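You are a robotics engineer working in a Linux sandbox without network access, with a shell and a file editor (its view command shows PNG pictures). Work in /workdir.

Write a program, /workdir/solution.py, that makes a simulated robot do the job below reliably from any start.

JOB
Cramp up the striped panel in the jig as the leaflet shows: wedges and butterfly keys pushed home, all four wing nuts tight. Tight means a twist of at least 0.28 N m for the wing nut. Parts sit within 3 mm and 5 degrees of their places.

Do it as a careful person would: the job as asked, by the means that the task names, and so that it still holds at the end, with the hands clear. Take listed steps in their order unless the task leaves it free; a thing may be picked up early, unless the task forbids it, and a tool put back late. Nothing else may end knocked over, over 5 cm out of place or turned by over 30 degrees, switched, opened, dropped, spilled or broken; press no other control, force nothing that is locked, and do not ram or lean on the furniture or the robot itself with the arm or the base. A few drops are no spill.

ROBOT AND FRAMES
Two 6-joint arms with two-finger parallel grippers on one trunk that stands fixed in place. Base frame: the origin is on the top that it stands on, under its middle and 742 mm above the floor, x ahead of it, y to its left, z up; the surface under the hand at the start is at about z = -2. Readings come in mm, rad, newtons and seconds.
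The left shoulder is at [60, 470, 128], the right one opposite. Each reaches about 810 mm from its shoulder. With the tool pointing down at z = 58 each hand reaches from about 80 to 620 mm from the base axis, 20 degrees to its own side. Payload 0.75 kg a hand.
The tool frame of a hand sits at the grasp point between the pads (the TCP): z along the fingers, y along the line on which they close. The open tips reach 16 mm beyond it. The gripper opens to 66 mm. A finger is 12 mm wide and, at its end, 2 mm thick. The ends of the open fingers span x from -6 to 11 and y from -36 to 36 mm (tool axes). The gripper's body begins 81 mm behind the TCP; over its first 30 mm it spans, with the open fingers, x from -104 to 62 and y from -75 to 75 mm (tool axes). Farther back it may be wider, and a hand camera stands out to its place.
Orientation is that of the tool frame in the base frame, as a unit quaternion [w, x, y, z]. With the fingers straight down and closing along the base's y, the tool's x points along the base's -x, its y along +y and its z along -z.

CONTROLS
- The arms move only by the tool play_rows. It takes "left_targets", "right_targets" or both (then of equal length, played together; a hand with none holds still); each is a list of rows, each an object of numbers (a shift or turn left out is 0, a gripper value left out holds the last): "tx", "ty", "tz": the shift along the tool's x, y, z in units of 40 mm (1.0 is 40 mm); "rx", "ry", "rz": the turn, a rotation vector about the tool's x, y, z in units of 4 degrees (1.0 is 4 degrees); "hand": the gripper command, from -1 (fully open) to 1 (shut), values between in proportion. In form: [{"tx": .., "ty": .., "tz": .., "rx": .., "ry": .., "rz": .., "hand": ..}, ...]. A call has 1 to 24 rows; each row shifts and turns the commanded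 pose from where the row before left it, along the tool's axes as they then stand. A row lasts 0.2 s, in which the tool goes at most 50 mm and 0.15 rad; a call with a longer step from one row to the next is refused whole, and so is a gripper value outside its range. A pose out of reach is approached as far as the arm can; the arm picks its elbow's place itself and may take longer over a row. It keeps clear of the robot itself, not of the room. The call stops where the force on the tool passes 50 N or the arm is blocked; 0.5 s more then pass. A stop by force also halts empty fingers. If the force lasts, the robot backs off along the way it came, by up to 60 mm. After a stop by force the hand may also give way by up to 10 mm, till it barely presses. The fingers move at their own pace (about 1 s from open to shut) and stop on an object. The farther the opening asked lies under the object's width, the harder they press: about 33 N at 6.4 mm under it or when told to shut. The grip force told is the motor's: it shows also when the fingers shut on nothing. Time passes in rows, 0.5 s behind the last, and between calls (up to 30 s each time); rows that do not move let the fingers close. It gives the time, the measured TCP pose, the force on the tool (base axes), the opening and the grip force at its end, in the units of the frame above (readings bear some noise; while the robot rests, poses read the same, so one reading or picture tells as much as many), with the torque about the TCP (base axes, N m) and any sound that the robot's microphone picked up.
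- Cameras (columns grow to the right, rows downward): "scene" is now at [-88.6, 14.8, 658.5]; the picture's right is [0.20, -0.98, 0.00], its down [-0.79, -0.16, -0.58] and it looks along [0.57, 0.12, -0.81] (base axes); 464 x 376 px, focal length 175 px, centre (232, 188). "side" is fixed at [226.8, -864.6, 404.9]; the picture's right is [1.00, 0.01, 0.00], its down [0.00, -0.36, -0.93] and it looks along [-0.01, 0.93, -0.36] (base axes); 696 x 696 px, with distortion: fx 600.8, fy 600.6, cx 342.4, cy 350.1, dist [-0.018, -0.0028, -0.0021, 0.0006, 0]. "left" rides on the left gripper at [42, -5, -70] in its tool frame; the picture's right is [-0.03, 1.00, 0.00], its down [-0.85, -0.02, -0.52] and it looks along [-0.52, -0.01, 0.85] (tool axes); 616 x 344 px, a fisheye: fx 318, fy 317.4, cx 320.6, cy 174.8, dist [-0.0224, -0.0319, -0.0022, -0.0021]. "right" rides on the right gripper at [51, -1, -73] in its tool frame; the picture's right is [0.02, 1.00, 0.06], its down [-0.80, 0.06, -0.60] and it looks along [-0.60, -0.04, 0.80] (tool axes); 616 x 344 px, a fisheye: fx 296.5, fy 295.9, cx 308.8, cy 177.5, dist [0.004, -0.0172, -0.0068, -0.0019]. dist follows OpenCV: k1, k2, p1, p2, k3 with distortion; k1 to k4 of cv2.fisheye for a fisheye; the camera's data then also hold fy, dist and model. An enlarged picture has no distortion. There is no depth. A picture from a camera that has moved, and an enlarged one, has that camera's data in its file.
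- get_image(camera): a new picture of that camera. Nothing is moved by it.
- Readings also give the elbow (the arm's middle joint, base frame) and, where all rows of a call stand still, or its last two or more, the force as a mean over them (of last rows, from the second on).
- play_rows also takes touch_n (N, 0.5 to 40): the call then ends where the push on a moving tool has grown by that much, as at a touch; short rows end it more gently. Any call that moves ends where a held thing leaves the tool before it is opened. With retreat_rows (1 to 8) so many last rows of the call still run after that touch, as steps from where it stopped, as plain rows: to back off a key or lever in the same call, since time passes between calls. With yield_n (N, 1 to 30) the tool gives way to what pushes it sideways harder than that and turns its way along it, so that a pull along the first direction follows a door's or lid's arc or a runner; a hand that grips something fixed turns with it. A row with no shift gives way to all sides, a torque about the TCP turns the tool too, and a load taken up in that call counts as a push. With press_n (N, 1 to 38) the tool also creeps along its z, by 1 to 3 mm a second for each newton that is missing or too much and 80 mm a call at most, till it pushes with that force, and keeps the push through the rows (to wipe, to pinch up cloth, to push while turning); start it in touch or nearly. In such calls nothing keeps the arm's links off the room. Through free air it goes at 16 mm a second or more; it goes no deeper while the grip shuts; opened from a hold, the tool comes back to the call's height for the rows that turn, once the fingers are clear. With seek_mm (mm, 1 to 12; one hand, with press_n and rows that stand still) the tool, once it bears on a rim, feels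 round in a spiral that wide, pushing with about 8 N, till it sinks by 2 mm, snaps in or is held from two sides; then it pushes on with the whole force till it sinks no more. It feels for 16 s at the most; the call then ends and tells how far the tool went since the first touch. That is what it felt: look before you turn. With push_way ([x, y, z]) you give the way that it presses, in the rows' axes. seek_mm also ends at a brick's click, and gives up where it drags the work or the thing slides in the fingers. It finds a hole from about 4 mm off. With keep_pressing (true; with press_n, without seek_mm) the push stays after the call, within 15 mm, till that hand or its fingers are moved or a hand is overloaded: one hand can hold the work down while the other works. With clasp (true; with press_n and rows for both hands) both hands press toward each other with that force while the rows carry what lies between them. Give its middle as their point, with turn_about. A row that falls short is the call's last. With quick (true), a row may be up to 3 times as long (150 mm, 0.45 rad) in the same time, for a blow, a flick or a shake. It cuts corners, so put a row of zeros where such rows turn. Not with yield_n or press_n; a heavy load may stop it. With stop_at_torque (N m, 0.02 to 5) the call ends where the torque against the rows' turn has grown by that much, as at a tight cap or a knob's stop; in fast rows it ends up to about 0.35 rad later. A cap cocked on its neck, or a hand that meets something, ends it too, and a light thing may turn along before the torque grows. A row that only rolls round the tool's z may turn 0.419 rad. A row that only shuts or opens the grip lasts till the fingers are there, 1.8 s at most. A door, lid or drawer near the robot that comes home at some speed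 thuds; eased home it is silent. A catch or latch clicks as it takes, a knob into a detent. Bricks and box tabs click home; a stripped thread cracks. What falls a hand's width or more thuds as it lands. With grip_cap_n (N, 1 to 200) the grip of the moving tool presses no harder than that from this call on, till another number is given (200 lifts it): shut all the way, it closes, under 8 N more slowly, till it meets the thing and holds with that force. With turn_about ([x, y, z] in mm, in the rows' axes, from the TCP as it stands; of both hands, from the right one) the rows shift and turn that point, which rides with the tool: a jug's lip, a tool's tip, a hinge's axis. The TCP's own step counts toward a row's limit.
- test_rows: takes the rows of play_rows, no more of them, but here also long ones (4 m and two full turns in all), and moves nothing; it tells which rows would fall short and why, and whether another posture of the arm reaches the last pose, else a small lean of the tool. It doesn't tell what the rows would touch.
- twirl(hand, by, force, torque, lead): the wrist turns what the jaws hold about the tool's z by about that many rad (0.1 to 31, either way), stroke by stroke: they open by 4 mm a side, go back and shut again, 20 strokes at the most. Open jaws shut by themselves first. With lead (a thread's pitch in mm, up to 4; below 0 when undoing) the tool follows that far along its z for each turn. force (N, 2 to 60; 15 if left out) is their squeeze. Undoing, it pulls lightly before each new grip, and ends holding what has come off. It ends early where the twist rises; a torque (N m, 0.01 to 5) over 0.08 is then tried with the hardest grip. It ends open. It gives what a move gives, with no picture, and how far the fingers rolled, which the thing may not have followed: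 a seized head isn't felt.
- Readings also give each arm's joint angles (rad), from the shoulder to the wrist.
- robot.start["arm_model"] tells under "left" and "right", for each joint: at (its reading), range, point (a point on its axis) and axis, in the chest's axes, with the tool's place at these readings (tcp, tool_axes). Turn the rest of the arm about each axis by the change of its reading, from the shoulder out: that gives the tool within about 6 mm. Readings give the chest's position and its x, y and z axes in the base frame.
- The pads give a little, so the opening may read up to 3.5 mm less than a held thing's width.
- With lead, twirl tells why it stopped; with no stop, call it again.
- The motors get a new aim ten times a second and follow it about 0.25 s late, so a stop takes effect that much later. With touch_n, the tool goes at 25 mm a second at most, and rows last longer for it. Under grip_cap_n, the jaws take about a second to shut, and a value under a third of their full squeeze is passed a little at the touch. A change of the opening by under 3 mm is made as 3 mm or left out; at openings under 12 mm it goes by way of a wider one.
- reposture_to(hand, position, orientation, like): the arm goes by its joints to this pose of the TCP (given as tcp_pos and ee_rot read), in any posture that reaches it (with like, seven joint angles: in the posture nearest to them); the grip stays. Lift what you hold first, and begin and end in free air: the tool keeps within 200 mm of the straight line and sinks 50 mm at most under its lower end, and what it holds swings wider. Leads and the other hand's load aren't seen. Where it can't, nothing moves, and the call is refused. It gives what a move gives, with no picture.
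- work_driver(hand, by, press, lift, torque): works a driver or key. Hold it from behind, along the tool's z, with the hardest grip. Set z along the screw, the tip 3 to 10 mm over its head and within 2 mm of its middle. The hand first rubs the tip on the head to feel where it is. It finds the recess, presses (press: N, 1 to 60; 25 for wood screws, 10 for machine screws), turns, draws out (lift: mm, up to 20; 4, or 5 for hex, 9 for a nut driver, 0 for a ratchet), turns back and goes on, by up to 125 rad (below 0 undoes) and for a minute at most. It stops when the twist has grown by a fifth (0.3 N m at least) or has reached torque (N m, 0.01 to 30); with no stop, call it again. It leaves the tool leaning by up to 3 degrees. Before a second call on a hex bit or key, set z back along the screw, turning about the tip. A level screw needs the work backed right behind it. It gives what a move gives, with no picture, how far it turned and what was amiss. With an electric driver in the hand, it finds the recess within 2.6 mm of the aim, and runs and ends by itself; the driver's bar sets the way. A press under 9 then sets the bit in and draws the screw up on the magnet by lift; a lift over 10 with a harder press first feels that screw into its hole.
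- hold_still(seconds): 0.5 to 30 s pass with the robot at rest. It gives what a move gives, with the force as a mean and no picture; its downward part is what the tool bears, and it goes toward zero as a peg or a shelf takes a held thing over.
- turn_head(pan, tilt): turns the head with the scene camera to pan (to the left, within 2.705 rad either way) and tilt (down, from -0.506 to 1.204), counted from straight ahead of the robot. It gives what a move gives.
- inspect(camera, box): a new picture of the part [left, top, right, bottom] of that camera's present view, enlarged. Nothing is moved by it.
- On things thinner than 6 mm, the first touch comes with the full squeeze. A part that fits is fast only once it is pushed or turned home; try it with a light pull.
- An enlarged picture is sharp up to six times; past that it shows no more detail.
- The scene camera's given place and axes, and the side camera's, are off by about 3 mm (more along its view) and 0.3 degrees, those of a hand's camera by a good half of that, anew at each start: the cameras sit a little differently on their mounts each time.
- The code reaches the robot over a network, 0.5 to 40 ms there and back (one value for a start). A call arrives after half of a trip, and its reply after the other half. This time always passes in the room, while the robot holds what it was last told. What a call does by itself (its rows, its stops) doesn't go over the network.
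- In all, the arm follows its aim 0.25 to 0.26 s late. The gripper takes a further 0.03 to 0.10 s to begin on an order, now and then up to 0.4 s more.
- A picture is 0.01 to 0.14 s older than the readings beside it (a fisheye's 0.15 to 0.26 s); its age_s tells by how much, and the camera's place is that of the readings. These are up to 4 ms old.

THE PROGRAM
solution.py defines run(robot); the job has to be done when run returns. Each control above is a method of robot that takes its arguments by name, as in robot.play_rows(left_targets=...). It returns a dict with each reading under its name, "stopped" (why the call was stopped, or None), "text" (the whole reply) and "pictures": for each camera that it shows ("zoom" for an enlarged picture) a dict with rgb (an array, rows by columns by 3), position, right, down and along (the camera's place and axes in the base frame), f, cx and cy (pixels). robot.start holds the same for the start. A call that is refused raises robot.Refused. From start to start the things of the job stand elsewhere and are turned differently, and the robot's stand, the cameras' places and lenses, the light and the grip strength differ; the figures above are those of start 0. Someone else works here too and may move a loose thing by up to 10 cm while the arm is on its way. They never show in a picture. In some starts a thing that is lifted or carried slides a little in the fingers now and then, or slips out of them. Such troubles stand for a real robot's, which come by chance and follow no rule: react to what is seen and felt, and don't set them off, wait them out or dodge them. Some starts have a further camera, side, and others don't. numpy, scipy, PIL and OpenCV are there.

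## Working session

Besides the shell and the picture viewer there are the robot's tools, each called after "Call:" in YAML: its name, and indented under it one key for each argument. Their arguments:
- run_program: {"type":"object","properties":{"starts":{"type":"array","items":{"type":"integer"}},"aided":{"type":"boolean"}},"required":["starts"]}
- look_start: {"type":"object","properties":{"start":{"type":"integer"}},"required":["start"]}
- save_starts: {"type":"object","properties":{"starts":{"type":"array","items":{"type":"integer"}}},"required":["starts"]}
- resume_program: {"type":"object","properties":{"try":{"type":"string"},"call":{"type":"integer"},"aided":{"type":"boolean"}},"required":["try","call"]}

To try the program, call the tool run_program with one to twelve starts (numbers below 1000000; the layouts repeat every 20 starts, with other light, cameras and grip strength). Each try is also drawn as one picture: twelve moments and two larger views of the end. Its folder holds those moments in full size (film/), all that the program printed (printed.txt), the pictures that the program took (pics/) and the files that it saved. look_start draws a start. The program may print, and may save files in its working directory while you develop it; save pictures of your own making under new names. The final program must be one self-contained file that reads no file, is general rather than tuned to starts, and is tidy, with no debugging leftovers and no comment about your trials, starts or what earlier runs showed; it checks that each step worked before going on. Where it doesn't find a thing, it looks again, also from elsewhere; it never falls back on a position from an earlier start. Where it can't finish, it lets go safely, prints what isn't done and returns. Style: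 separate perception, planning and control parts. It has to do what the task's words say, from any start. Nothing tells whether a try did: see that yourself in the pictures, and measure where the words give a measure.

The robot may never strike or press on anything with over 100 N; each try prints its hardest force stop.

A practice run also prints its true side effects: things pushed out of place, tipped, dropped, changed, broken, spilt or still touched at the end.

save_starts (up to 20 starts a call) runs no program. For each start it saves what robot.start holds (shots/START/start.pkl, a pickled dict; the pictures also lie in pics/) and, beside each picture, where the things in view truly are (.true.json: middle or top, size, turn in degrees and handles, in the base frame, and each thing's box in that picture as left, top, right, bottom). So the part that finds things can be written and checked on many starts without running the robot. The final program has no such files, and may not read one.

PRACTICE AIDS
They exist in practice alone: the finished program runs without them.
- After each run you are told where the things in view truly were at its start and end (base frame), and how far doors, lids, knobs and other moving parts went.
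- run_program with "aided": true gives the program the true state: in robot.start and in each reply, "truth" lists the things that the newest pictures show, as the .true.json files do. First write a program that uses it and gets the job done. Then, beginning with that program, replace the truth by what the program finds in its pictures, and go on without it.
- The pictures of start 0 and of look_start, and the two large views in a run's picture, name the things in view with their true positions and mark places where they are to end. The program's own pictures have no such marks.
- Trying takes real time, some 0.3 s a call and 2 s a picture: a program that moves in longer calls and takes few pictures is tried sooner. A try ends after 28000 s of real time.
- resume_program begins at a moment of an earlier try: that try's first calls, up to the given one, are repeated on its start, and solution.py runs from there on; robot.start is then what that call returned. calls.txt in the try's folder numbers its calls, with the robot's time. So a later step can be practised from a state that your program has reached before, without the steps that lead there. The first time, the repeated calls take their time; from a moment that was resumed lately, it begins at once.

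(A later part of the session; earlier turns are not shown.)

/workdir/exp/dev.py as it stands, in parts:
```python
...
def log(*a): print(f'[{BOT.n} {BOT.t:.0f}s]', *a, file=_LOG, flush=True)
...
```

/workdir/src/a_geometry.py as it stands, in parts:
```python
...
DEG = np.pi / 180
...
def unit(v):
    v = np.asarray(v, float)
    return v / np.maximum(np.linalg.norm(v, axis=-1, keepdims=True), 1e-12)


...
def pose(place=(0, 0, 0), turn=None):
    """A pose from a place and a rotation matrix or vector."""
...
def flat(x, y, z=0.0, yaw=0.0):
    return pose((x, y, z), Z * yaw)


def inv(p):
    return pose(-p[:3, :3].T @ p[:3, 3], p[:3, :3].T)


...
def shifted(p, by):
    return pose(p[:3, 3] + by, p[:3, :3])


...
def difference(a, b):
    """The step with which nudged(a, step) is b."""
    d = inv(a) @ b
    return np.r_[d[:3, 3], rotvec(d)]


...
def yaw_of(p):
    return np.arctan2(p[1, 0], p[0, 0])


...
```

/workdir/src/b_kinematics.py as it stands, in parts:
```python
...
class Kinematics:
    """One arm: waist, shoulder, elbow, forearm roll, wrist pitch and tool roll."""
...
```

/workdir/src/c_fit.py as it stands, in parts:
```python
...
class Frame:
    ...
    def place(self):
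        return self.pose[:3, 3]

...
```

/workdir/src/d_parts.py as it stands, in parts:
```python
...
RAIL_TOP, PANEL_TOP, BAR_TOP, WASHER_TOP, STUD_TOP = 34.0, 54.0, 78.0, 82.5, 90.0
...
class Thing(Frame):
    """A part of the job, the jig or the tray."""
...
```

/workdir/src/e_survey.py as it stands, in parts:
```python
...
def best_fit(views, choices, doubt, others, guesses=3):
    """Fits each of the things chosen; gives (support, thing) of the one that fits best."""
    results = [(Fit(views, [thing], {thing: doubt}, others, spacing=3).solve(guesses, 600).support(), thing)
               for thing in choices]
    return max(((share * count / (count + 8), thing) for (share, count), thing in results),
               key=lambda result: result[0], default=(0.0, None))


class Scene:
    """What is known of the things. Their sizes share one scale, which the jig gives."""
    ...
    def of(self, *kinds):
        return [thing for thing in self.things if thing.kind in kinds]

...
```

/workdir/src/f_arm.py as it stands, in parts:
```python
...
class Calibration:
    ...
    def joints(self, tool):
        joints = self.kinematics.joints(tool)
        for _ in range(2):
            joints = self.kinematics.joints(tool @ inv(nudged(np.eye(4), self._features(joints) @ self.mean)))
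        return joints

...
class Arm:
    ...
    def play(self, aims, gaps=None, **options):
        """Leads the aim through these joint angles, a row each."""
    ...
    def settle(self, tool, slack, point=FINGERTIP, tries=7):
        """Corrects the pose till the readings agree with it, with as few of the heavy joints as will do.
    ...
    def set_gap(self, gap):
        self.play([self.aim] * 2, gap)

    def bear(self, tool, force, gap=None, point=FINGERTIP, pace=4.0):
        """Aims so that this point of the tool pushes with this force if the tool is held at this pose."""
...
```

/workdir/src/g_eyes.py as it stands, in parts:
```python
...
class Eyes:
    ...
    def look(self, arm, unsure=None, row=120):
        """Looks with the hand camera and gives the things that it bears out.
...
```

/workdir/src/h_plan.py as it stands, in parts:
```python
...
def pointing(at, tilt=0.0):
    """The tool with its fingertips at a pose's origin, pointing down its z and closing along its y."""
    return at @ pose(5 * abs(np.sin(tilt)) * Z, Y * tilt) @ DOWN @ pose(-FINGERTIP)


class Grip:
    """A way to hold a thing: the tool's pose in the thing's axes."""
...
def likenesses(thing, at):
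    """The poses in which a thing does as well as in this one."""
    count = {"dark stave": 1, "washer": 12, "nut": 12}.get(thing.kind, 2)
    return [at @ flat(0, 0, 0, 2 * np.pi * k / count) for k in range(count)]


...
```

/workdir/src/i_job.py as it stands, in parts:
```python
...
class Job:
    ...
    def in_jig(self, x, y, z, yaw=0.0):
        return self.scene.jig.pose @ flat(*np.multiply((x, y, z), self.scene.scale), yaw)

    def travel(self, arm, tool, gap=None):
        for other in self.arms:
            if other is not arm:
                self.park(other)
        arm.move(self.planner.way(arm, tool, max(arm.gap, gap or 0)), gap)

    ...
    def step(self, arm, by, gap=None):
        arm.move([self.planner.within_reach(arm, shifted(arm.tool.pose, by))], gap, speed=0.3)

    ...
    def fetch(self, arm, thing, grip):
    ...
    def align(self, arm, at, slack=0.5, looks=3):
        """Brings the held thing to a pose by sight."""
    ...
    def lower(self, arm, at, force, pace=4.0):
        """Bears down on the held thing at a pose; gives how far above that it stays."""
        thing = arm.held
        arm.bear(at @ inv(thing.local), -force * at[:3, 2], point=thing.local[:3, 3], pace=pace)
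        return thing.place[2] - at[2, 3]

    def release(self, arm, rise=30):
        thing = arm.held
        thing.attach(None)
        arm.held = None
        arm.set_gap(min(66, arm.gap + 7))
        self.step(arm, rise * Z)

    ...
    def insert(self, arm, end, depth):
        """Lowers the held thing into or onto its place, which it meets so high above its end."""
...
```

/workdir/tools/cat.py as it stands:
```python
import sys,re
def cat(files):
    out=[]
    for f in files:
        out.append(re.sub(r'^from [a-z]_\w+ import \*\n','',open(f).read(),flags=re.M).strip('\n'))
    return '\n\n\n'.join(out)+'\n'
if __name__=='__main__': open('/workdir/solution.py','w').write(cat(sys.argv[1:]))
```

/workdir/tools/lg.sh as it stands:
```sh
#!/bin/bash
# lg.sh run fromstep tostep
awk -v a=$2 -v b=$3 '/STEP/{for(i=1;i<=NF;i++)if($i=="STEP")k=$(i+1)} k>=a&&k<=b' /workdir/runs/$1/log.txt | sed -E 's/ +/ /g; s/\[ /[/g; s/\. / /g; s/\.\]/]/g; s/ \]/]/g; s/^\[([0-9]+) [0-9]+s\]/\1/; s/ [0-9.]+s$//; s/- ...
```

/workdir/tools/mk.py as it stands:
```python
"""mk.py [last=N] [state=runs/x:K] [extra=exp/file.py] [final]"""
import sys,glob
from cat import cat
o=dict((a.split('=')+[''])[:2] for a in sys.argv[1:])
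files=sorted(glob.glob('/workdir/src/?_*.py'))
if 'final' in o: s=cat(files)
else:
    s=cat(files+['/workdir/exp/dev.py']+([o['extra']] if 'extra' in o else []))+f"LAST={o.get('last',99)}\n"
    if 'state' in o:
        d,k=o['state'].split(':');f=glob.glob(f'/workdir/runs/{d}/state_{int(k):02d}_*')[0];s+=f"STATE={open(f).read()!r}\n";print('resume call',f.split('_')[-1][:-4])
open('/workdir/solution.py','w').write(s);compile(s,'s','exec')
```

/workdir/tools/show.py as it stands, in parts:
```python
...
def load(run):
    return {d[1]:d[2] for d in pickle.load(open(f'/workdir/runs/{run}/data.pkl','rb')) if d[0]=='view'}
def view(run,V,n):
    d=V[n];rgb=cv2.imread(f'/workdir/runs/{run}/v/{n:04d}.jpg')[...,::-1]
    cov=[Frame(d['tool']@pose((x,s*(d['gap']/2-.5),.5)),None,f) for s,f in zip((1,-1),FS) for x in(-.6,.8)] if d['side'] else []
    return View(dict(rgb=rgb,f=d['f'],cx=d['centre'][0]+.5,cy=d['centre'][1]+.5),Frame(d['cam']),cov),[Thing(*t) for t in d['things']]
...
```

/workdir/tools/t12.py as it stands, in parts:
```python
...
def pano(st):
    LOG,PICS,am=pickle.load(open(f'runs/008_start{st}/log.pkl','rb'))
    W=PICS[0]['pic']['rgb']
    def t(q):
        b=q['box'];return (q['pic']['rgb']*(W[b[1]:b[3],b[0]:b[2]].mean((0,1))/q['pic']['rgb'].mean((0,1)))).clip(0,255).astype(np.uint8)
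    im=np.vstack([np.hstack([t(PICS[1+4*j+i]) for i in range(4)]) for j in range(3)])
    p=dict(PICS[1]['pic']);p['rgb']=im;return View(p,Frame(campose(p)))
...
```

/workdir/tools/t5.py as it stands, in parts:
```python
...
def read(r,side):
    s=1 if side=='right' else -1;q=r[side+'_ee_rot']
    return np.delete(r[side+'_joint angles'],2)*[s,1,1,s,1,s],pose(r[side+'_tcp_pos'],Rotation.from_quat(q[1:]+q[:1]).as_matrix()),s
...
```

```bash
cd /workdir && ls shots/2 shots/2/pics runs/016_start2 && python -c "
import json
for c in ['scene','left','right']:
    try: d=json.load(open(f'shots/2/pics/000_{c}.true.json'))
    except Exception as e: print(e); continue
    print(c,type(d), len(d))
    for t in (d if isinstance(d,list) else d.get('things',d)): print('  ',str(t)[:200])
" | head -40; cat runs/016_start2/printed.txt | head -40; head -12 runs/016_start2/log.txt | cut -c1-250
```

```text
runs/016_start2:
calls.txt
data.pkl
film
film.png
log.txt
pics
printed.txt
solution.py
state_12_637.txt
v

shots/2:
pics
start.pkl

shots/2/pics:
000_left.json
000_left.png
000_left.true.json
000_right.json
000_right.png
000_right.true.json
000_scene.json
000_scene.png
000_scene.true.json
000_side.json
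000_side.png
000_side.true.json
scene <class 'dict'> 2
   {'name': 'dark stave', 'centre': [105.0, 232.0, 9.0], 'size': [287.0, 53.0, 20.0], 'yaw': -108.0, 'tilt': 0, 'foot_top_z': [-1.0, 19.0], 'box': [93, 206, 195, 251]}
   {'name': 'light stave', 'centre': [253.0, 256.0, 9.0], 'size': [287.0, 53.0, 20.0], 'yaw': -74.0, 'tilt': 0, 'foot_top_z': [-1.0, 19.0], 'box': [93, 161, 189, 205]}
   {'name': 'dark stave', 'centre': [374.0, 245.0, 9.0], 'size': [287.0, 53.0, 20.0], 'yaw': -79.0, 'tilt': 0, 'foot_top_z': [-1.0, 19.0], 'box': [105, 134, 193, 167]}
   {'name': 'butterfly key', 'centre': [508.0, 166.0, 11.0], 'size': [25.0, 39.0, 25.0], 'yaw': -70.0, 'tilt': 0, 'foot_top_z': [-1.0, 24.0], 'box': [170, 112, 181, 126]}
   {'name': 'butterfly key', 'centre': [497.0, 249.0, 11.0], 'size': [25.0, 39.0, 25.0], 'yaw': -102.0, 'tilt': 0, 'foot_top_z': [-1.0, 24.0], 'box': [146, 115, 158, 129]}
   {'name': 'butterfly key', 'centre': [453.0, 189.0, 11.0], 'size': [25.0, 39.0, 25.0], 'yaw': -69.0, 'tilt': 0, 'foot_top_z': [-1.0, 24.0], 'box': [162, 124, 173, 138]}
   {'name': 'butterfly key', 'centre': [493.0, 316.0, 11.0], 'size': [25.0, 39.0, 25.0], 'yaw': -65.0, 'tilt': 0, 'foot_top_z': [-1.0, 24.0], 'box': [127, 117, 139, 131]}
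   {'name': 'clamping bar', 'centre': [230.0, -296.0, 11.0], 'size': [254.0, 29.0, 25.0], 'yaw': 5.0, 'tilt': 0, 'foot_top_z': [-1.0, 24.0], 'box': [301, 145, 338, 220]}
   {'name': 'clamping bar', 'centre': [361.0, -376.0, 11.0], 'size': [254.0, 29.0, 25.0], 'yaw': 4.0, 'tilt': 0, 'foot_top_z': [-1.0, 24.0], 'box': [317, 115, 351, 180]}
   {'name': 'red wedge', 'centre': [557.0, -446.0, 47.0], 'size': [31.0, 17.0, 72.0], 'yaw': 94.0, 'tilt': 0, 'foot_top_z': [11.0, 83.0], 'box': [336, 85, 351, 99]}
   {'name': 'red wedge', 'centre': [562.0, -516.0, 47.0], 'size': [31.0, 17.0, 72.0], 'yaw': 94.0, 'tilt': 0, 'foot_top_z': [11.0, 83.0], 'box': [354, 83, 370, 98]}
   {'name': 'thick washer', 'centre': [437.0, -455.0, 21.0], 'size': [25.0, 25.0, 5.0], 'yaw': -81.0, 'tilt': 0, 'foot_top_z': [18.0, 23.0], 'box': [346, 122, 354, 128]}
   {'name': 'thick washer', 'centre': [443.0, -525.0, 21.0], 'size': [25.0, 25.0, 5.0], 'yaw': -93.0, 'tilt': 0, 'foot_top_z': [18.0, 23.0], 'box': [365, 120, 373, 126]}
   {'name': 'thick washer', 'centre': [497.0, -451.0, 21.0], 'size': [25.0, 25.0, 5.0], 'yaw': -71.0, 'tilt': 0, 'foot_top_z': [18.0, 23.0], 'box': [341, 110, 348, 116]}
   {'name': 'thick washer', 'centre': [501.0, -520.0, 21.0], 'size': [25.0, 25.0, 5.0], 'yaw': -89.0, 'tilt': 0, 'foot_top_z': [18.0, 23.0], 'box': [359, 108, 366, 114]}
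   {'name': 'wing nut', 'centre': [307.0, -473.0, 20.0], 'size': [40.0, 16.0, 23.0], 'yaw': 31.0, 'tilt': 0, 'foot_top_z': [9.0, 32.0], 'box': [362, 150, 373, 160]}
left <class 'dict'> 2
   {'name': 'dark stave', 'centre': [105.0, 232.0, 9.0], 'size': [287.0, 53.0, 20.0], 'yaw': -108.0, 'tilt': 0, 'foot_top_z': [-1.0, 19.0], 'box': [109, -158, 301, -60]}
   {'name': 'light stave', 'centre': [253.0, 256.0, 9.0], 'size': [287.0, 53.0, 20.0], 'yaw': -74.0, 'tilt': 0, 'foot_top_z': [-1.0, 19.0], 'box': [82, -92, 301, 8]}
   {'name': 'dark stave', 'centre': [374.0, 245.0, 9.0], 'size': [287.0, 53.0, 20.0], 'yaw': -79.0, 'tilt': 0, 'foot_top_z': [-1.0, 19.0], 'box': [83, 3, 275, 77]}
   {'name': 'butterfly key', 'centre': [508.0, 166.0, 11.0], 'size': [25.0, 39.0, 25.0], 'yaw': -70.0, 'tilt': 0, 'foot_top_z': [-1.0, 24.0], 'box': [116, 96, 146, 128]}
   {'name': 'butterfly key', 'centre': [497.0, 249.0, 11.0], 'size': [25.0, 39.0, 25.0], 'yaw': -102.0, 'tilt': 0, 'foot_top_z': [-1.0, 24.0], 'box': [164, 97, 185, 115]}
   {'name': 'butterfly key', 'centre': [453.0, 189.0, 11.0], 'size': [25.0, 39.0, 25.0], 'yaw': -69.0, 'tilt': 0, 'foot_top_z': [-1.0, 24.0], 'box': [122, 66, 156, 100]}
   {'name': 'butterfly key', 'centre': [493.0, 316.0, 11.0], 'size': [25.0, 39.0, 25.0], 'yaw': -65.0, 'tilt': 0, 'foot_top_z': [-1.0, 24.0]}
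   {'name': 'clamping bar', 'centre': [230.0, -296.0, 11.0], 'size': [254.0, 29.0, 25.0], 'yaw': 5.0, 'tilt': 0, 'foot_top_z': [-1.0, 24.0]}
   {'name': 'clamping bar', 'centre': [361.0, -376.0, 11.0], 'size': [254.0, 29.0, 25.0], 'yaw': 4.0, 'tilt': 0, 'foot_top_z': [-1.0, 24.0], 'box': [-13, 65, -3, 86]}
   {'name': 'red wedge', 'centre': [557.0, -446.0, 47.0], 'size': [31.0, 17.0, 72.0], 'yaw': 94.0, 'tilt': 0, 'foot_top_z': [11.0, 83.0]}
   {'name': 'red wedge', 'centre': [562.0, -516.0, 47.0], 'size': [31.0, 17.0, 72.0], 'yaw': 94.0, 'tilt': 0, 'foot_top_z': [11.0, 83.0]}
   {'name': 'thick washer', 'centre': [437.0, -455.0, 21.0], 'size': [25.0, 25.0, 5.0], 'yaw': -81.0, 'tilt': 0, 'foot_top_z': [18.0, 23.0]}
   {'name': 'thick washer', 'centre': [443.0, -525.0, 21.0], 'size': [25.0, 25.0, 5.0], 'yaw': -93.0, 'tilt': 0, 'foot_top_z': [18.0, 23.0]}
   {'name': 'thick washer', 'centre': [497.0, -451.0, 21.0], 'size': [25.0, 25.0, 5.0], 'yaw': -71.0, 'tilt': 0, 'foot_top_z': [18.0, 23.0]}
   {'name': 'thick washer', 'centre': [501.0, -520.0, 21.0], 'size': [25.0, 25.0, 5.0], 'yaw': -89.0, 'tilt': 0, 'foot_top_z': [18.0, 23.0]}
   {'name': 'wing nut', 'centre': [307.0, -473.0, 20.0], 'size': [40.0, 16.0, 23.0], 'yaw': 31.0, 'tilt': 0, 'foot_top_z': [9.0, 32.0]}
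right <class 'dict'> 2
   {'name': 'dark stave', 'centre': [105.0, 232.0, 9.0], 'size': [287.0, 53.0, 20.0], 'yaw': -108.0, 'tilt': 0, 'foot_top_z': [-1.0, 19.0]}
   {'name': 'light stave', 'centre': [253.0, 256.0, 9.0], 'size': [287.0, 53.0, 20.0], 'yaw': -74.0, 'tilt': 0, 'foot_top_z': [-1.0, 19.0], 'box': [588, 42, 627, 106]}
   {'name': 'dark stave', 'centre': [374.0, 245.0, 9.0], 'size': [287.0, 53.0, 20.0], 'yaw': -79.0, 'tilt': 0, 'foot_top_z': [-1.0, 19.0], 'box': [576, 92, 631, 149]}
   {'name': 'butterfly key', 'centre': [508.0, 166.0, 11.0], 'size': [25.0, 39.0, 25.0], 'yaw': -70.0, 'tilt': 0, 'foot_top_z': [-1.0, 24.0]}
   {'name': 'butterfly key', 'centre': [497.0, 249.0, 11.0], 'size': [25.0, 39.0, 25.0], 'yaw': -102.0, 'tilt': 0, 'foot_top_z': [-1.0, 24.0]}
DONE 795 194
[637 0s] STEP 12 EXTRA [] real 1
[637 0s]  way r [[387, -478, 78]] 0.0s
[640 829s]  look r dtool [-0.2 -1.9  0.2 -0.  -0.4 -0.1] seen 7 jig 0.00/0 nut 0.83/113 [ 0.5 -0.2 -0.   0.   0.  -0. ] injig [  18.7 -389.1    7.8   -0.     0.    17. ] 0.3s
[641 831s]  settle 1 calls True [-0.9  1.   0.4] [0.2 0.  0.2] bend 1.93
[642 831s]  look r dtool [ 0.   0.2  0.4 -0.1 -0.1 -0. ] seen 7 jig 0.00/0 nut 0.81/131 [-0.1 -0.  -0.   0.  -0.   0.1] injig [  18.6 -389.1    7.8   -0.     0.    17. ] 0.3s
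[643 833s]  settle 1 calls True [-0.3  0.5  0.6] [-0.   0.2  0.2] bend 1.96
[644 834s]  gap 0 -> 38.1 33.5 N
[646 836s]  look r dtool [-0.3 -0.5 -0.  -0.1 -0.2 -0. ] seen 7 jig 0.00/0 held 0.83/143 [ 0.3 -0.6  0.4 -0.1  0.1 -0.1] injig [  17.7 -390.6   36.6   -0.5    0.1   17. ] 0.3s
[646 836s]  way r [[386, -478, 90], [444, -185, 135]] 0.1s
[650 849s]  look r dtool [ 0.  -0.5 -0.2  0.1  0.1  0. ] seen 9 jig 0.64/367 held 0.89/144 [ 0.1 -0.1 -0.4 -0.1  0.   0.1] injig [ 107.5 -112.3  115.9    0.5    0.2 -120.1] 0.4s
[657 857s]  settle 7 calls False [1.2 1.1 0.8] [ 0.1  0.1 -0.3] bend 1.15
[658 857s]  look r dtool [-0.3 -0.   0.   0.   0.1  0.1] seen 8 jig 0.62/367 held 0.88/148 [-0.2  0.6  0.6  0.1 -0.1  0.1] injig [ 107.8 -111.1   94.2    0.2   -0.2 -119.7] 0.4s
```

```bash
cd /workdir && cat > exp/nut.py <<'EOF'
def EXTRA():
    J = JOB; sc = J.scene.scale; arm = J.arms[1]
    thing = min(J.scene.of('nut'), key=lambda t: np.linalg.norm(t.place[:2] - (307, -473)))
    grips = [Grip(flat(0, 0, 5 * sc, yaw) @ pose(-4 * X), 0, 39 * sc) for yaw in (np.pi / 2, -np.pi / 2)]
    grip = min(grips, key=lambda g: abs(arm.calibration.joints(thing.pose @ g.tool)[5]))
    J.fetch(arm, thing, grip)
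    end = min(likenesses(thing, J.in_jig(106, -112, STUD_TOP)), key=lambda e: abs(arm.calibration.joints(e @ grip.tool)[5] + 2.5))
    J.travel(arm, shifted(end, 25 * Z) @ inv(thing.local))
    J.align(arm, shifted(end, 3 * Z), 0.6)
    for f, a in ((1.5, 0 * X), (2, X), (2, -X), (2, Y), (2, -Y), (4, 0 * X)):
        log('height', J.lower(arm, shifted(end, a - 1.5 * Z), f))
    J.eyes.look(arm)
    R = np.eye(6)[5]
    while arm.joints[5] < 2.4:
        arm.play([arm.aim + R * 0.1 * i for i in range(1, 5)])
        log('turn', round(arm.joints[5], 2), 'lag', round((arm.aim - arm.joints)[5] * 1e3), 'off', (thing.place - end[:3, 3]).round(1), arm.moment[2], arm.gap)
    J.eyes.look(arm)
    J.lower(arm, thing.pose, 0)
    J.release(arm, 26)
    J.eyes.look(arm, {thing: [1, 1, 2, 0.03, 0.03, 0.1]})
    stud = J.in_jig(106, -112, WASHER_TOP + 8)
    tool = min([pointing(flat(*stud[:3, 3], yaw_of(thing.pose) + a) @ pose(-4 * X)) for a in (0, np.pi)], key=lambda t: abs(arm.calibration.joints(t)[5] + 1.5))
    arm.settle(shifted(tool, 28 * Z), (2, 2, .02, .05)); arm.set_gap(25)
    J.eyes.look(arm, {thing: [1, 1, 2, 0.03, 0.03, 0.1]})
    arm.settle(tool, (1, 1.5, .02, .05))
    thing.pose = thing.pose @ flat(0, 0, 0, np.pi / 4)
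    for stroke in range(16):
        for k in range(6):
            arm.play([arm.aim + R * np.pi / 24 * i for i in (1, 2, 3, 4)], stop_at_torque=0.3)
            lag = (arm.aim - arm.joints)[5]
            log('turn', stroke, k, 'lag', round(lag * 1e3), 'off', (arm.tool.place - tool[:3, 3]).round(1), arm.moment[2], arm.gap)
            if lag > 0.045: break
        if lag > 0.045: break
        thing.pose = thing.pose @ flat(0, 0, -0.6, np.pi)
        arm.set_gap(50); arm.play([arm.aim - R * np.pi / 24 * i for i in range(1, 25)])
        J.eyes.look(arm, {thing: [0.3, 0.3, 2, 0.01, 0.01, 0.3]})
        arm.set_gap(25)
    arm.play([arm.aim - R * 0.14]); arm.set_gap(50); J.step(arm, 30 * Z); J.eyes.look(arm)
EOF
python tools/mk.py state=011_start2:12 last=12 extra=exp/nut.py
```

```text
resume call 637
```

Call:
resume_program:
  try: "011_start2"
  call: 637

```text
start 2: the program ran to its end; ended at 1134 s after 187 calls; force stops 0; side effects: press nut is still touched; picture: runs/017_start2/film.png
truly, at the start (base frame, mm): dark stave middle [105.0, 232.0, 9.0], turned -108.0 degrees; light stave middle [253.0, 256.0, 9.0], turned -74.0 degrees; dark stave middle [374.0, 245.0, 9.0], turned -79.0 degrees; butterfly key middle [508.0, 166.0, 11.0], turned -70.0 degrees; butterfly key middle [497.0, 249.0, 11.0], turned -102.0 degrees; butterfly key middle [453.0, 189.0, 11.0], turned -69.0 degrees; butterfly key middle [493.0, 316.0, 11.0], turned -65.0 degrees; clamping bar middle [230.0, -296.0, 11.0], turned 5.0 degrees; clamping bar middle [361.0, -376.0, 11.0], turned 4.0 degrees; red wedge middle [557.0, -446.0, 47.0], turned 94.0 degrees; red wedge middle [562.0, -516.0, 47.0], turned 94.0 degrees; thick washer middle [437.0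, -455.0, 21.0], turned -81.0 degrees; thick washer middle [443.0, -525.0, 21.0], turned -93.0 degrees; thick washer middle [497.0, -451.0, 21.0], turned -71.0 degrees; thick washer middle [501.0, -520.0, 21.0], turned -89.0 degrees; wing nut middle [307.0, -473.0, 20.0], turned 31.0 degrees
truly, at the end (base frame, mm): dark stave middle [369.0, -80.0, 44.0], turned 97.0 degrees; light stave middle [316.0, -86.0, 44.0], turned -83.0 degrees; dark stave middle [263.0, -93.0, 44.0], turned -83.0 degrees; butterfly key middle [292.0, -112.0, 57.0], turned -83.0 degrees; butterfly key middle [340.0, -60.0, 56.0], turned -83.0 degrees; butterfly key middle [350.0, -149.0, 58.0], turned -83.0 degrees; butterfly key middle [281.0, -23.0, 57.0], turned 97.0 degrees; clamping bar middle [301.0, 27.0, 67.0], turned -173.0 degrees; clamping bar middle [330.0, -200.0, 75.0], turned -173.0 degrees; red wedge middle [225.0, -47.0, 56.0], turned 97.0 degrees; red wedge middle [237.0, -145.0, 56.0], turned 97.0 degrees; thick washer middle [436.0, -455.0, 21.0], turned -81.0 degrees; thick washer middle [442.0, -524.0, 21.0], turned -93.0 degrees; thick washer middle [496.0, -450.0, 21.0], turned -70.0 degrees; thick washer middle [439.0, -187.0, 78.0], turned -115.0 degrees; wing nut middle [438.0, -187.0, 92.0], turned -113.0 degrees
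FAIL 824 Trouble('the right arm was stopped: stopped in row 4 (right hand): the torque grew by the amount asked; the commanded pose is now the measured one')
```

```bash
cd /workdir && tools/lg.sh 017_start2 12 12 220 | grep -E "height|turn -?[0-9]\.|nut |held|turn [0-9]+ 5|turn 1[0-9]" | sed -E 's/look r dtool \[[^]]*\] seen [0-9]+//' | cut -c1-170 | tail -n +5
```

```text
657  jig 0.59/520 held 0.86/146 [0 -0.3 0 -0.1 -0.2 0.2] injig [105.8 -112.5 92.8 -0.4 -0.2 -90.2]
658 height 1.3547382329106483
659 height 1.3459143977930808
660 height 1.2390659788893572
661 height 1.238505600941508
662 height 1.2152065135859402
663 height 0.8019191462766457
664  jig 0.58/517 held 0.87/144 [0.2 1.2 0.3 2.8 0 -0.3] injig [106.1 -111.7 89.5 2.4 -2.1 -90]
665 turn -2.18 lag 14 off [-0.1 -0.7 -0.6] 0.16 38.1
666 turn -1.78 lag 11 off [-0.1 -0.9 -0.6] 0.15 38.1
667 turn -1.38 lag 15 off [-0.4 -1 -0.6] 0.17 38.1
668 turn -0.98 lag 17 off [-0.4 -1.1 -1.5] 0.19 38.1
669 turn -0.58 lag 12 off [-0.7 -1 -1.5] 0.16 38.1
670 turn -0.18 lag 15 off [-1 -0.8 -1.4] 0.17 38.1
671 turn 0.22 lag 18 off [-1.3 -0.3 -1.4] 0.19 38.1
672 turn 0.62 lag 17 off [-1.4 0.1 -2] 0.19 38.1
673 turn 1.01 lag 21 off [-1.2 0.6 -2.1] 0.15 38.1
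674 turn 1.42 lag 15 off [-1 0.8 -2.1] 0.12 38.1
675 turn 1.81 lag 20 off [-0.7 0.9 -2.3] 0.23 38.1
676 turn 2.22 lag 14 off [0 1 -2.2] 0.2 38.1
677 turn 2.61 lag 19 off [0.3 0.9 -2.3] 0.15 38.1
678  jig 0.60/628 held 0.86/142 [0 -1 -0.2 -3 -0.5 -0.3] injig [105.7 -112.3 87.4 -0.2 0 -27.7]
682  jig 0.62/612 nut 0.82/124 [-0.3 -0.1 -0.6 -0.1 0.1 0.5] injig [105.5 -112.3 86.8 -0.2 0.2 -27.5]
692  jig 0.63/417 nut 0.75/115 [0.1 0.3 0.4 0.5 0 -0.3] injig [105.7 -112.1 87.2 0.3 0.1 -27.7]
705 turn 0 5 lag 12 off [2.6 -1.7 -0.4] 0.15 25.5
708  jig 0.63/404 nut 0.83/142 [-0.1 -0.1 0.7 0 -0.1 6.6] injig [105.8 -112 87.3 0 0.4 -156.2]
715 turn 1 5 lag 4 off [2.2 -1 -0.4] 0.11 24.9
718  jig 0.62/415 nut 0.83/145 [0 0.1 0 0 0.1 -9.5] injig [105.8 -111.9 86.7 0.3 0.1 14.4]
725 turn 2 5 lag 5 off [2.3 -1.8 -0.8] 0.11 25.2
728  jig 0.63/413 nut 0.84/143 [-0.1 0 0.2 0 0 9] injig [105.9 -111.9 86.2 -0.1 0.4 -156.6]
735 turn 3 5 lag 8 off [2.2 -1.7 -1.4] 0.14 25.5
738  jig 0.64/407 nut 0.84/143 [0 0 -0.1 0 0 0.2] injig [105.9 -111.9 85.6 0.2 0.1 23.6]
745 turn 4 5 lag 8 off [2.1 -1.4 -1.4] 0.06 24.6
748  jig 0.63/424 nut 0.82/142 [0 0 -0.2 0 0.1 -13.4] injig [105.9 -111.9 84.8 0.1 0.4 -169.8]
755 turn 5 5 lag 8 off [2.2 -1.6 -1.2] 0.13 24.9
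758  jig 0.64/419 nut 0.84/143 [0 0 0.1 0 0 13.2] injig [106 -111.9 84.3 0.2 0 23.4]
765 turn 6 5 lag 10 off [-0.3 -2.9 -1.4] 0.21 25.8
768  jig 0.65/421 nut 0.87/128 [0 0.1 0.1 0 0 1.7] injig [106 -112 83.8 0.1 0.3 -154.8]
775 turn 7 5 lag 10 off [-0.4 -3.2 -1.8] 0.18 25.5
778  jig 0.64/408 nut 0.86/130 [0.1 0 0.2 -0.1 -0.1 -0.1] injig [106.1 -112 83.4 0.1 -0.2 25.1]
785 turn 8 5 lag 13 off [-0.3 -3 -2.1] 0.15 25.2
788  jig 0.67/405 nut 0.85/130 [0 0 0 0 0.1 -0.2] injig [106.1 -112 82.9 0.3 0.2 -155.1]
795 turn 9 5 lag 8 off [-0.6 -3 -2.2] 0.11 25.2
798  jig 0.66/402 nut 0.81/129 [0 0 -0.2 0 -0.1 -0.5] injig [106.1 -112 82.1 0.2 -0.3 24.4]
800 turn 10 0 lag 8 off [1.7 2.1 -0.8] 0.18 25.2
801 turn 10 1 lag 8 off [2.8 0.8 -1] 0.15 25.2
802 turn 10 2 lag 8 off [3.1 -0.7 -1.1] 0.13 25.2
803 turn 10 3 lag 7 off [2.3 -2 -1.3] 0.15 24.9
804 turn 10 4 lag 11 off [1.2 -2.7 -1.2] 0.19 24.9
805 turn 10 5 lag 12 off [0.1 -2.8 -1.2] 0.21 25.5
808  jig 0.67/400 nut 0.83/126 [0 0 -0.1 -0.1 -0.1 0.7] injig [106.1 -112 81.5 0.3 0.3 -154.9]
810 turn 11 0 lag 6 off [2.2 2 -0.9] 0.1 23.5
811 turn 11 1 lag 12 off [3.1 0.6 -1.1] 0.21 23.5
812 turn 11 2 lag 9 off [3 -1 -1.3] 0.09 23.5
813 turn 11 3 lag 10 off [2.3 -2.2 -1.4] 0.15 23.2
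814 turn 11 4 lag 4 off [2.4 -0.9 -1.4] 0.12 25.8
815 turn 11 5 lag 15 off [2.6 -1.8 -1.5] 0.18 24.4
818  jig 0.68/397 nut 0.86/119 [0 0 0 0 0 -1.5] injig [106.1 -112.1 80.9 0.2 -0.2 23.6]
820 turn 12 0 lag 13 off [0.9 2.4 -1.1] 0.22 25.5
821 turn 12 1 lag 16 off [2.1 1.5 -1.2] 0.39 25.5
822 turn 12 2 lag 17 off [2.7 0.1 -1.4] 0.33 25.5
823 turn 12 3 lag 22 off [2.8 -1.2 -1.5] 0.55 25.5
```

View /workdir/runs/017_start2/film.png

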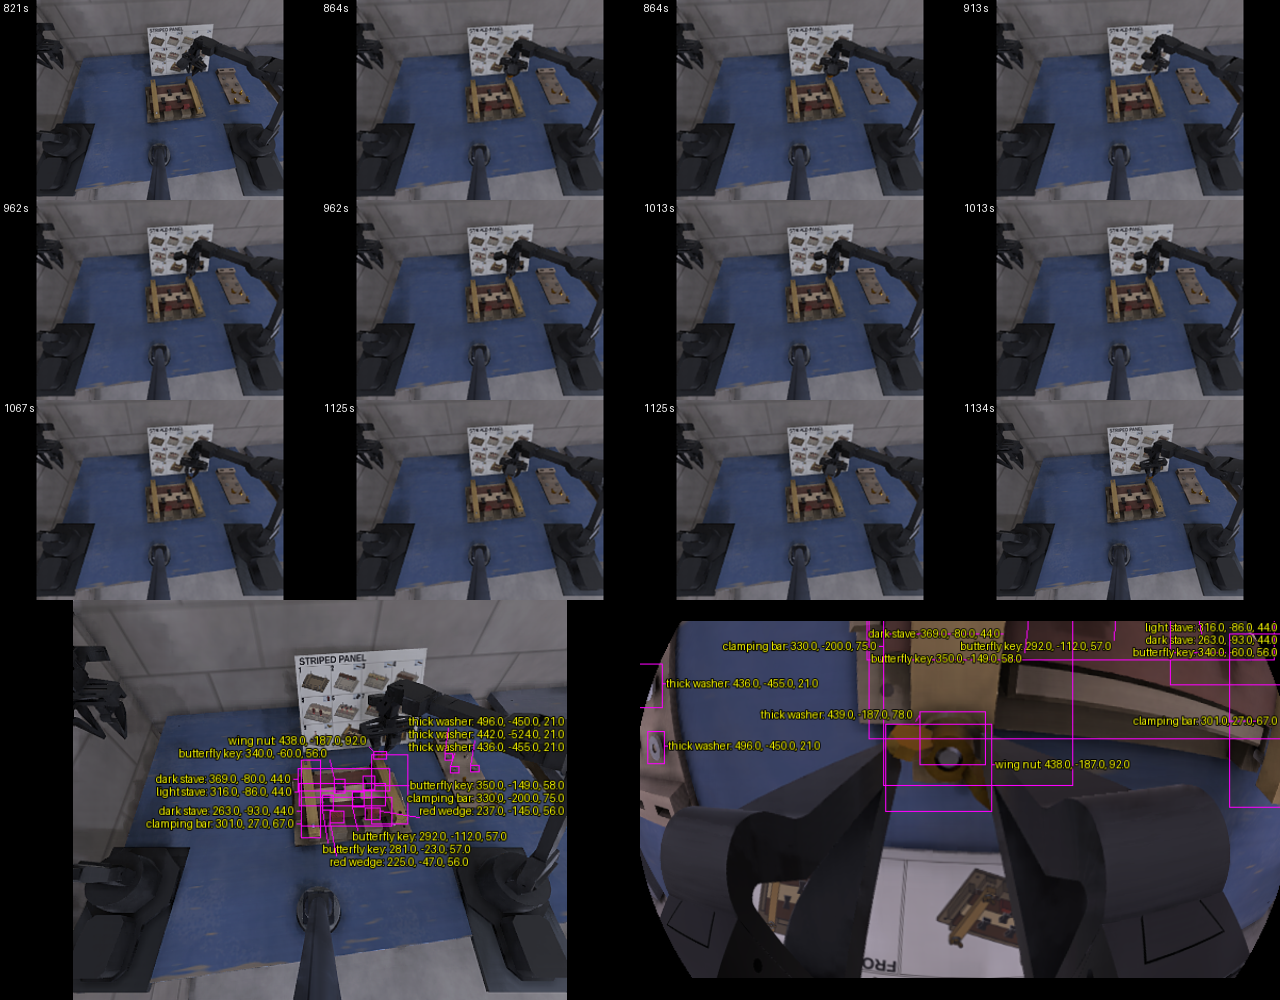

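```bash
cd /workdir && cat > /tmp/q.py <<'EOF'
import sys,pickle;sys.path.insert(0,'/workdir/src')
from f_arm import *
np.set_printoptions(precision=2,suppress=True,linewidth=200)
st=pickle.load(open('shots/2/start.pkl','rb'))
K={s:Kinematics(st['arm_model'][s],np.round(st['chest position'])) for s in('left','right')}
for d in pickle.load(open(f'runs/{sys.argv[1]}/data.pkl','rb')):
    if d[0]=='play' and int(sys.argv[2])<=d[1]<=int(sys.argv[3]):
        _,n,side,q0,a0,aims,q,F,M,gap,_=d
        T=K[side].tool(q)
        print(n,'roll',round(q[5],3),'lag',round((aims[-1]-q)[5]*1e3),'tau',round(M@T[:3,2],2),'M',M,'F',F,'gap',gap,'z',T[:3,2],T[:3,3])
EOF
python /tmp/q.py 017_start2 806 830; python tools/show.py 017_start2 818 raw k=1 c=1; ls runs/017_start2/film
```

```text
806 roll 1.023 lag 1 tau -0.11 M [-0.04  0.14  0.13] F [-1.5 -2.6 -0.5] gap 50.4 z [-0.07  0.09 -0.99] [ 436.62 -189.61  110.89]
807 roll -2.11 lag -8 tau 0.13 M [-0.02 -0.11 -0.14] F [-5.2 -2.8 -2.3] gap 50.4 z [-0.08  0.09 -0.99] [ 435.7  -189.2   110.59]
809 roll -2.114 lag -3 tau 0.09 M [-0.11  0.24 -0.06] F [ 0.2  1.5 -5.3] gap 26.6 z [-0.06  0.1  -0.99] [ 437.57 -186.13  110.67]
810 roll -1.6 lag 6 tau -0.12 M [ 0.15 -0.08  0.1 ] F [ 3.5  1.1 -1.4] gap 23.5 z [-0.06  0.1  -0.99] [ 438.02 -187.48  110.78]
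811 roll -1.082 lag 12 tau -0.2 M [-0.1   0.07  0.21] F [9.5 4.8 4.8] gap 23.5 z [-0.06  0.09 -0.99] [ 438.44 -188.98  110.61]
812 roll -0.556 lag 9 tau -0.1 M [ 0.11 -0.01  0.09] F [ 1.7 -1.7 -0.7] gap 23.5 z [-0.07  0.09 -0.99] [ 437.91 -190.42  110.5 ]
813 roll -0.033 lag 10 tau -0.17 M [ 0.11 -0.1   0.15] F [-5.2 -4.8 -0.1] gap 23.2 z [-0.07  0.09 -0.99] [ 436.8  -191.21  110.5 ]
814 roll 0.497 lag 4 tau -0.11 M [-0.1   0.04  0.12] F [ 0.4 -1.2  0.5] gap 25.8 z [-0.07  0.09 -0.99] [ 436.84 -189.49  110.6 ]
815 roll 1.009 lag 15 tau -0.18 M [ 0.03 -0.03  0.18] F [ 0.6 -1.   0.3] gap 24.4 z [-0.07  0.09 -0.99] [ 437.2  -189.9   110.49]
816 roll 1.018 lag 6 tau -0.11 M [-0.08  0.    0.12] F [-0.2 -1.2  0.5] gap 50.4 z [-0.07  0.09 -0.99] [ 436.99 -189.29  110.59]
817 roll -2.106 lag -11 tau 0.08 M [ 0.06 -0.06 -0.09] F [-0.2 -1.  -0.8] gap 50.4 z [-0.07  0.1  -0.99] [ 437.39 -188.93  110.74]
819 roll -2.112 lag -6 tau 0.09 M [ 0.   -0.13 -0.1 ] F [-1.5 -0.4 -1. ] gap 25.8 z [-0.07  0.1  -0.99] [ 436.38 -186.92  110.68]
820 roll -1.607 lag 13 tau -0.23 M [ 0.19 -0.02  0.22] F [-0.6 -0.6  0.4] gap 25.5 z [-0.07  0.1  -0.99] [ 436.92 -187.22  110.48]
821 roll -1.087 lag 16 tau -0.37 M [0.03 0.15 0.39] F [ 1.1 -1.1 -0.8] gap 25.5 z [-0.07  0.1  -0.99] [ 437.52 -188.19  110.49]
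822 roll -0.563 lag 17 tau -0.34 M [ 0.18 -0.03  0.33] F [ 0.5 -1.6 -0.3] gap 25.5 z [-0.07  0.09 -0.99] [ 437.59 -189.4   110.4 ]
823 roll -0.045 lag 22 tau -0.58 M [ 0.34 -0.1   0.55] F [ 3.5 -1.3  1.3] gap 25.5 z [-0.07  0.09 -0.99] [ 437.39 -190.3   110.39]
824 roll 0.442 lag 58 tau -0.23 M [ 0.29 -0.14  0.2 ] F [-1.6 -1.3 -1.9] gap 25.8 z [-0.08  0.09 -0.99] [ 436.3  -191.01  110.21]
00_821s.png
01_864s.png
02_864s.png
03_913s.png
04_962s.png
05_962s.png
06_1013s.png
07_1013s.png
08_1067s.png
09_1125s.png
10_1125s.png
11_1134s.png
```

View /workdir/view/a.png

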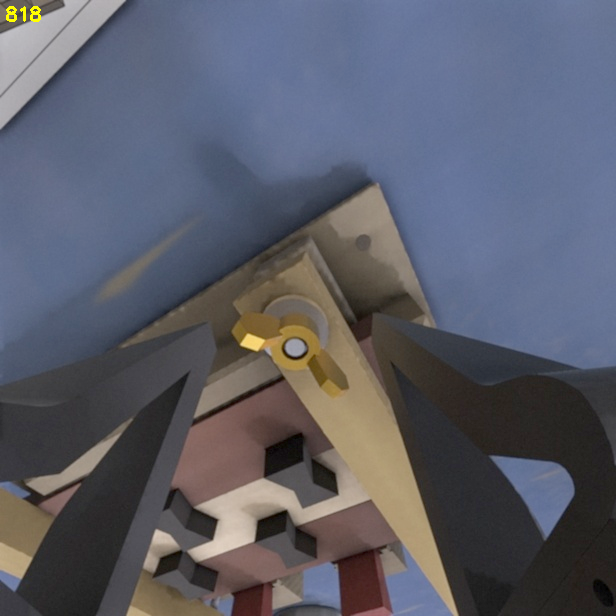

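```bash
cd /workdir && cat > /tmp/r.py <<'EOF'
import sys;sys.path.insert(0,'/workdir/tools')
from show import *
np.set_printoptions(precision=2,suppress=True,linewidth=200)
run='016_start2';V=load(run)
for n in sorted(V)[-10:]:
    v,th=view(run,V,n);jig=th[0];sc=jig.scale
    oth=[t for t in th if t.kind!='nut']
    s,t=best_fit([v],[Thing('nut',sc,jig.pose@flat(106*sc,-112*sc,86*sc,y)) for y in np.arange(6)*np.pi/6],[.4,.4,2,.02,.02,.3],oth)
    print(n,round(s,2),difference(jig.pose,t.pose)/np.repeat([sc,DEG],3))
EOF
python /tmp/r.py; for i in 0 1 2 3 4 5 6 7 8 9; do python - <<EOF
import json,re
d=json.load(open('shots/$i/pics/000_scene.true.json'))['things']
s=float(re.search(r'scale ([0-9.]+)',open('runs/008_start$i/log.txt').read()).group(1))
t=(d[0]['size'][0]/280+[x for x in d if x['name']=='clamping bar'][0]['size'][0]/248)/2
print($i,round(s,4),round(t,4),round((s/t-1)*100,2),d[0]['foot_top_z'])
EOF
done
```

```text
671 0.79 [ 105.82 -111.94   88.11    0.25   -0.04   60.33]
677 0.68 [ 106.08 -111.98   88.01    0.36   -0.32   60.7 ]
692 0.77 [ 105.62 -112.18   87.74   -0.06    0.05  108.33]
708 0.78 [ 105.56 -112.28   87.09   -0.26    0.1   108.02]
724 0.76 [ 105.58 -112.17   86.68    0.     -0.04  109.1 ]
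740 0.79 [ 105.55 -112.26   85.92   -0.15    0.01  108.29]
756 0.79 [ 105.58 -112.19   85.37   -0.09    0.05  109.11]
772 0.79 [ 105.58 -112.17   84.64   -0.16   -0.16  109.49]
788 0.75 [ 105.66 -112.1    84.15   -0.22   -0.06  111.34]
795 0.7 [ 105.88 -112.06   84.21    0.14   -0.27  103.09]Traceback (most recent call last):
  File "<stdin>", line 3, in <module>
FileNotFoundError: [Errno 2] No such file or directory: 'runs/008_start0/log.txt'
Traceback (most recent call last):
  File "<stdin>", line 3, in <module>
FileNotFoundError: [Errno 2] No such file or directory: 'runs/008_start1/log.txt'
Traceback (most recent call last):
  File "<stdin>", line 3, in <module>
FileNotFoundError: [Errno 2] No such file or directory: 'runs/008_start2/log.txt'
Traceback (most recent call last):
  File "<stdin>", line 3, in <module>
FileNotFoundError: [Errno 2] No such file or directory: 'runs/008_start3/log.txt'
Traceback (most recent call last):
  File "<stdin>", line 3, in <module>
FileNotFoundError: [Errno 2] No such file or directory: 'runs/008_start4/log.txt'
Traceback (most recent call last):
  File "<stdin>", line 3, in <module>
FileNotFoundError: [Errno 2] No such file or directory: 'runs/008_start5/log.txt'
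Traceback (most recent call last):
  File "<stdin>", line 3, in <module>
FileNotFoundError: [Errno 2] No such file or directory: 'runs/008_start6/log.txt'
Traceback (most recent call last):
  File "<stdin>", line 3, in <module>
FileNotFoundError: [Errno 2] No such file or directory: 'runs/008_start7/log.txt'
Traceback (most recent call last):
  File "<stdin>", line 3, in <module>
FileNotFoundError: [Errno 2] No such file or directory: 'runs/008_start8/log.txt'
Traceback (most recent call last):
  File "<stdin>", line 3, in <module>
FileNotFoundError: [Errno 2] No such file or directory: 'runs/008_start9/log.txt'
```

```bash
cd /workdir && cat tools/t12.py | head -20; cat > /tmp/s.py <<'EOF'
import sys,json,pickle;sys.path.insert(0,'/workdir/tools');sys.path.insert(0,'/workdir/src')
from t12 import pano
from g_eyes import *
for i in range(10):
    d=json.load(open(f'/workdir/shots/{i}/pics/000_scene.true.json'))['things']
    v=pano(i)
    if isinstance(v,tuple): v=v[0]
    S=Scene(v,[np.array([60,470,128.]),np.array([60,-470,128.])])
    t=(d[0]['size'][0]/280+[x for x in d if x['name']=='clamping bar'][0]['size'][0]/248)/2
    print(i,round(S.scale,4),round(t,4),round((S.scale/t-1)*100,2),d[0]['foot_top_z'])
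EOF
python /tmp/s.py
```

```text
import pickle,json,time
from shapes_dev import *
from d_parts import *
np.set_printoptions(precision=2,suppress=True,linewidth=200)
def pano(st):
    LOG,PICS,am=pickle.load(open(f'runs/008_start{st}/log.pkl','rb'))
    W=PICS[0]['pic']['rgb']
    def t(q):
        b=q['box'];return (q['pic']['rgb']*(W[b[1]:b[3],b[0]:b[2]].mean((0,1))/q['pic']['rgb'].mean((0,1)))).clip(0,255).astype(np.uint8)
    im=np.vstack([np.hstack([t(PICS[1+4*j+i]) for i in range(4)]) for j in range(3)])
    p=dict(PICS[1]['pic']);p['rgb']=im;return View(p,Frame(campose(p)))
if __name__=='__main__':
    ims=[]
    for st in (0,3,9):
        v=pano(st);g=np.stack([*np.meshgrid(np.arange(760,-60,-2.),np.arange(720,-720,-2.),indexing='ij'),np.full((410,720),15.)],-1)
        c=sample(v.soft,v.project(g));ims.append((c[...,::-1]*1.8).clip(0,255).astype(np.uint8))
        l=np.log(c+4);w=l[...,0]-l[...,2];w-=np.median(w[60:350,80:640]);b=l[...,2]-np.median(l[60:350,80:640,2])
        ims.append((np.stack([0*w,-b*255,w*255],-1)).clip(0,255).astype(np.uint8))
    sheet(ims,2,'view/a.png')
    print(pickle.load(open('shots/0/start.pkl','rb'))['arm_model']['right']['range'])
0 0.9913 0.9868 0.46 [-2.0, 18.0]
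1 0.9506 0.9432 0.78 [-10.0, 9.0]
2 1.0269 1.0246 0.22 [-1.0, 19.0]
3 0.9964 0.9924 0.41 [0.0, 19.0]
4 1.0405 1.034 0.63 [-1.0, 20.0]
5 0.9651 0.9772 -1.24 [-9.0, 11.0]
6 0.9593 0.9526 0.71 [-3.0, 16.0]
7 1.0668 1.0492 1.67 [-1.0, 19.0]
8 1.0637 1.0588 0.46 [-6.0, 15.0]
9 1.0137 1.0076 0.61 [-1.0, 19.0]
```

```bash
cd /workdir && cat > exp/nut.py <<'EOF'
def EXTRA():
    J = JOB; sc = J.scene.scale; arm = J.arms[1]
    thing = min(J.scene.of('nut'), key=lambda t: np.linalg.norm(t.place[:2] - (307, -473)))
    grips = [Grip(flat(0, 0, 5 * sc, yaw) @ pose(-4 * X), 0, 39 * sc) for yaw in (np.pi / 2, -np.pi / 2)]
    grip = min(grips, key=lambda g: abs(arm.calibration.joints(thing.pose @ g.tool)[5]))
    J.fetch(arm, thing, grip)
    end = min(likenesses(thing, J.in_jig(106, -112, STUD_TOP)), key=lambda e: abs(arm.calibration.joints(e @ grip.tool)[5] + 1.5))
    J.travel(arm, shifted(end, 25 * Z) @ inv(thing.local))
    for turn in (0, 15, 30, 60, 100, 180):
        J.align(arm, shifted(end, 3 * Z), 0.6)
        for f, a in ((2, 0 * X), (4, X), (4, -X), (4, Y), (4, -Y), (6, 0 * X)):
            h = J.lower(arm, shifted(end, a - 1 * Z), f)
        log('RES down', turn, h - 1)
        J.eyes.look(arm)
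        at = shifted(end, -1.5 * Z) @ flat(0, 0, 0, -turn * DEG)
        log('RES turned', J.lower(arm, at, 4) - 1.5)
        J.eyes.look(arm)
        h = J.lower(arm, at, -5) - 1.5
        log('RES pulled', h)
        J.eyes.look(arm)
        if h < 1: break
    log('RES pulled hard', J.lower(arm, at, -15) - 1.5)
    J.eyes.look(arm)
    arm.bear(at @ inv(thing.local), 20 * unit((arm.tip - arm.kinematics.shoulder) * (1, 1, 0)), point=thing.local[:3, 3])
    J.eyes.look(arm)
    J.lower(arm, at, 0)
    J.release(arm)
    J.eyes.look(arm, {thing: [1, 1, 2, 0.03, 0.03, 0.1]})
EOF
python tools/mk.py state=011_start2:12 last=12 extra=exp/nut.py
```

```text
resume call 637
```

Call:
resume_program:
  try: "011_start2"
  call: 637

```text
start 2: the program ran to its end; ended at 893 s after 56 calls; force stops 0; side effects: none; picture: runs/018_start2/film.png
truly, at the start (base frame, mm): dark stave middle [105.0, 232.0, 9.0], turned -108.0 degrees; light stave middle [253.0, 256.0, 9.0], turned -74.0 degrees; dark stave middle [374.0, 245.0, 9.0], turned -79.0 degrees; butterfly key middle [508.0, 166.0, 11.0], turned -70.0 degrees; butterfly key middle [497.0, 249.0, 11.0], turned -102.0 degrees; butterfly key middle [453.0, 189.0, 11.0], turned -69.0 degrees; butterfly key middle [493.0, 316.0, 11.0], turned -65.0 degrees; clamping bar middle [230.0, -296.0, 11.0], turned 5.0 degrees; clamping bar middle [361.0, -376.0, 11.0], turned 4.0 degrees; red wedge middle [557.0, -446.0, 47.0], turned 94.0 degrees; red wedge middle [562.0, -516.0, 47.0], turned 94.0 degrees; thick washer middle [437.0, -455.0, 21.0], turned -81.0 degrees; thick washer middle [443.0, -525.0, 21.0], turned -93.0 degrees; thick washer middle [497.0, -451.0, 21.0], turned -71.0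 degrees; thick washer middle [501.0, -520.0, 21.0], turned -89.0 degrees; wing nut middle [307.0, -473.0, 20.0], turned 31.0 degrees
truly, at the end (base frame, mm): dark stave middle [369.0, -80.0, 45.0], turned 97.0 degrees; light stave middle [316.0, -86.0, 44.0], turned -83.0 degrees; dark stave middle [263.0, -93.0, 45.0], turned -83.0 degrees; butterfly key middle [292.0, -112.0, 58.0], turned -83.0 degrees; butterfly key middle [340.0, -60.0, 57.0], turned -83.0 degrees; butterfly key middle [349.0, -149.0, 59.0], turned -83.0 degrees; butterfly key middle [281.0, -23.0, 57.0], turned 97.0 degrees; clamping bar middle [301.0, 27.0, 67.0], turned -173.0 degrees; clamping bar middle [329.0, -201.0, 69.0], turned -173.0 degrees; red wedge middle [225.0, -47.0, 56.0], turned 97.0 degrees; red wedge middle [237.0, -145.0, 56.0], turned 97.0 degrees; thick washer middle [436.0, -455.0, 21.0], turned -81.0 degrees; thick washer middle [442.0, -524.0, 21.0], turned -93.0 degrees; thick washer middle [496.0, -450.0, 21.0], turned -70.0 degrees; thick washer middle [437.0, -188.0, 83.0], turned -111.0 degrees; wing nut middle [438.0, -187.0, 101.0], turned -158.0 degrees
DONE 693 89
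```

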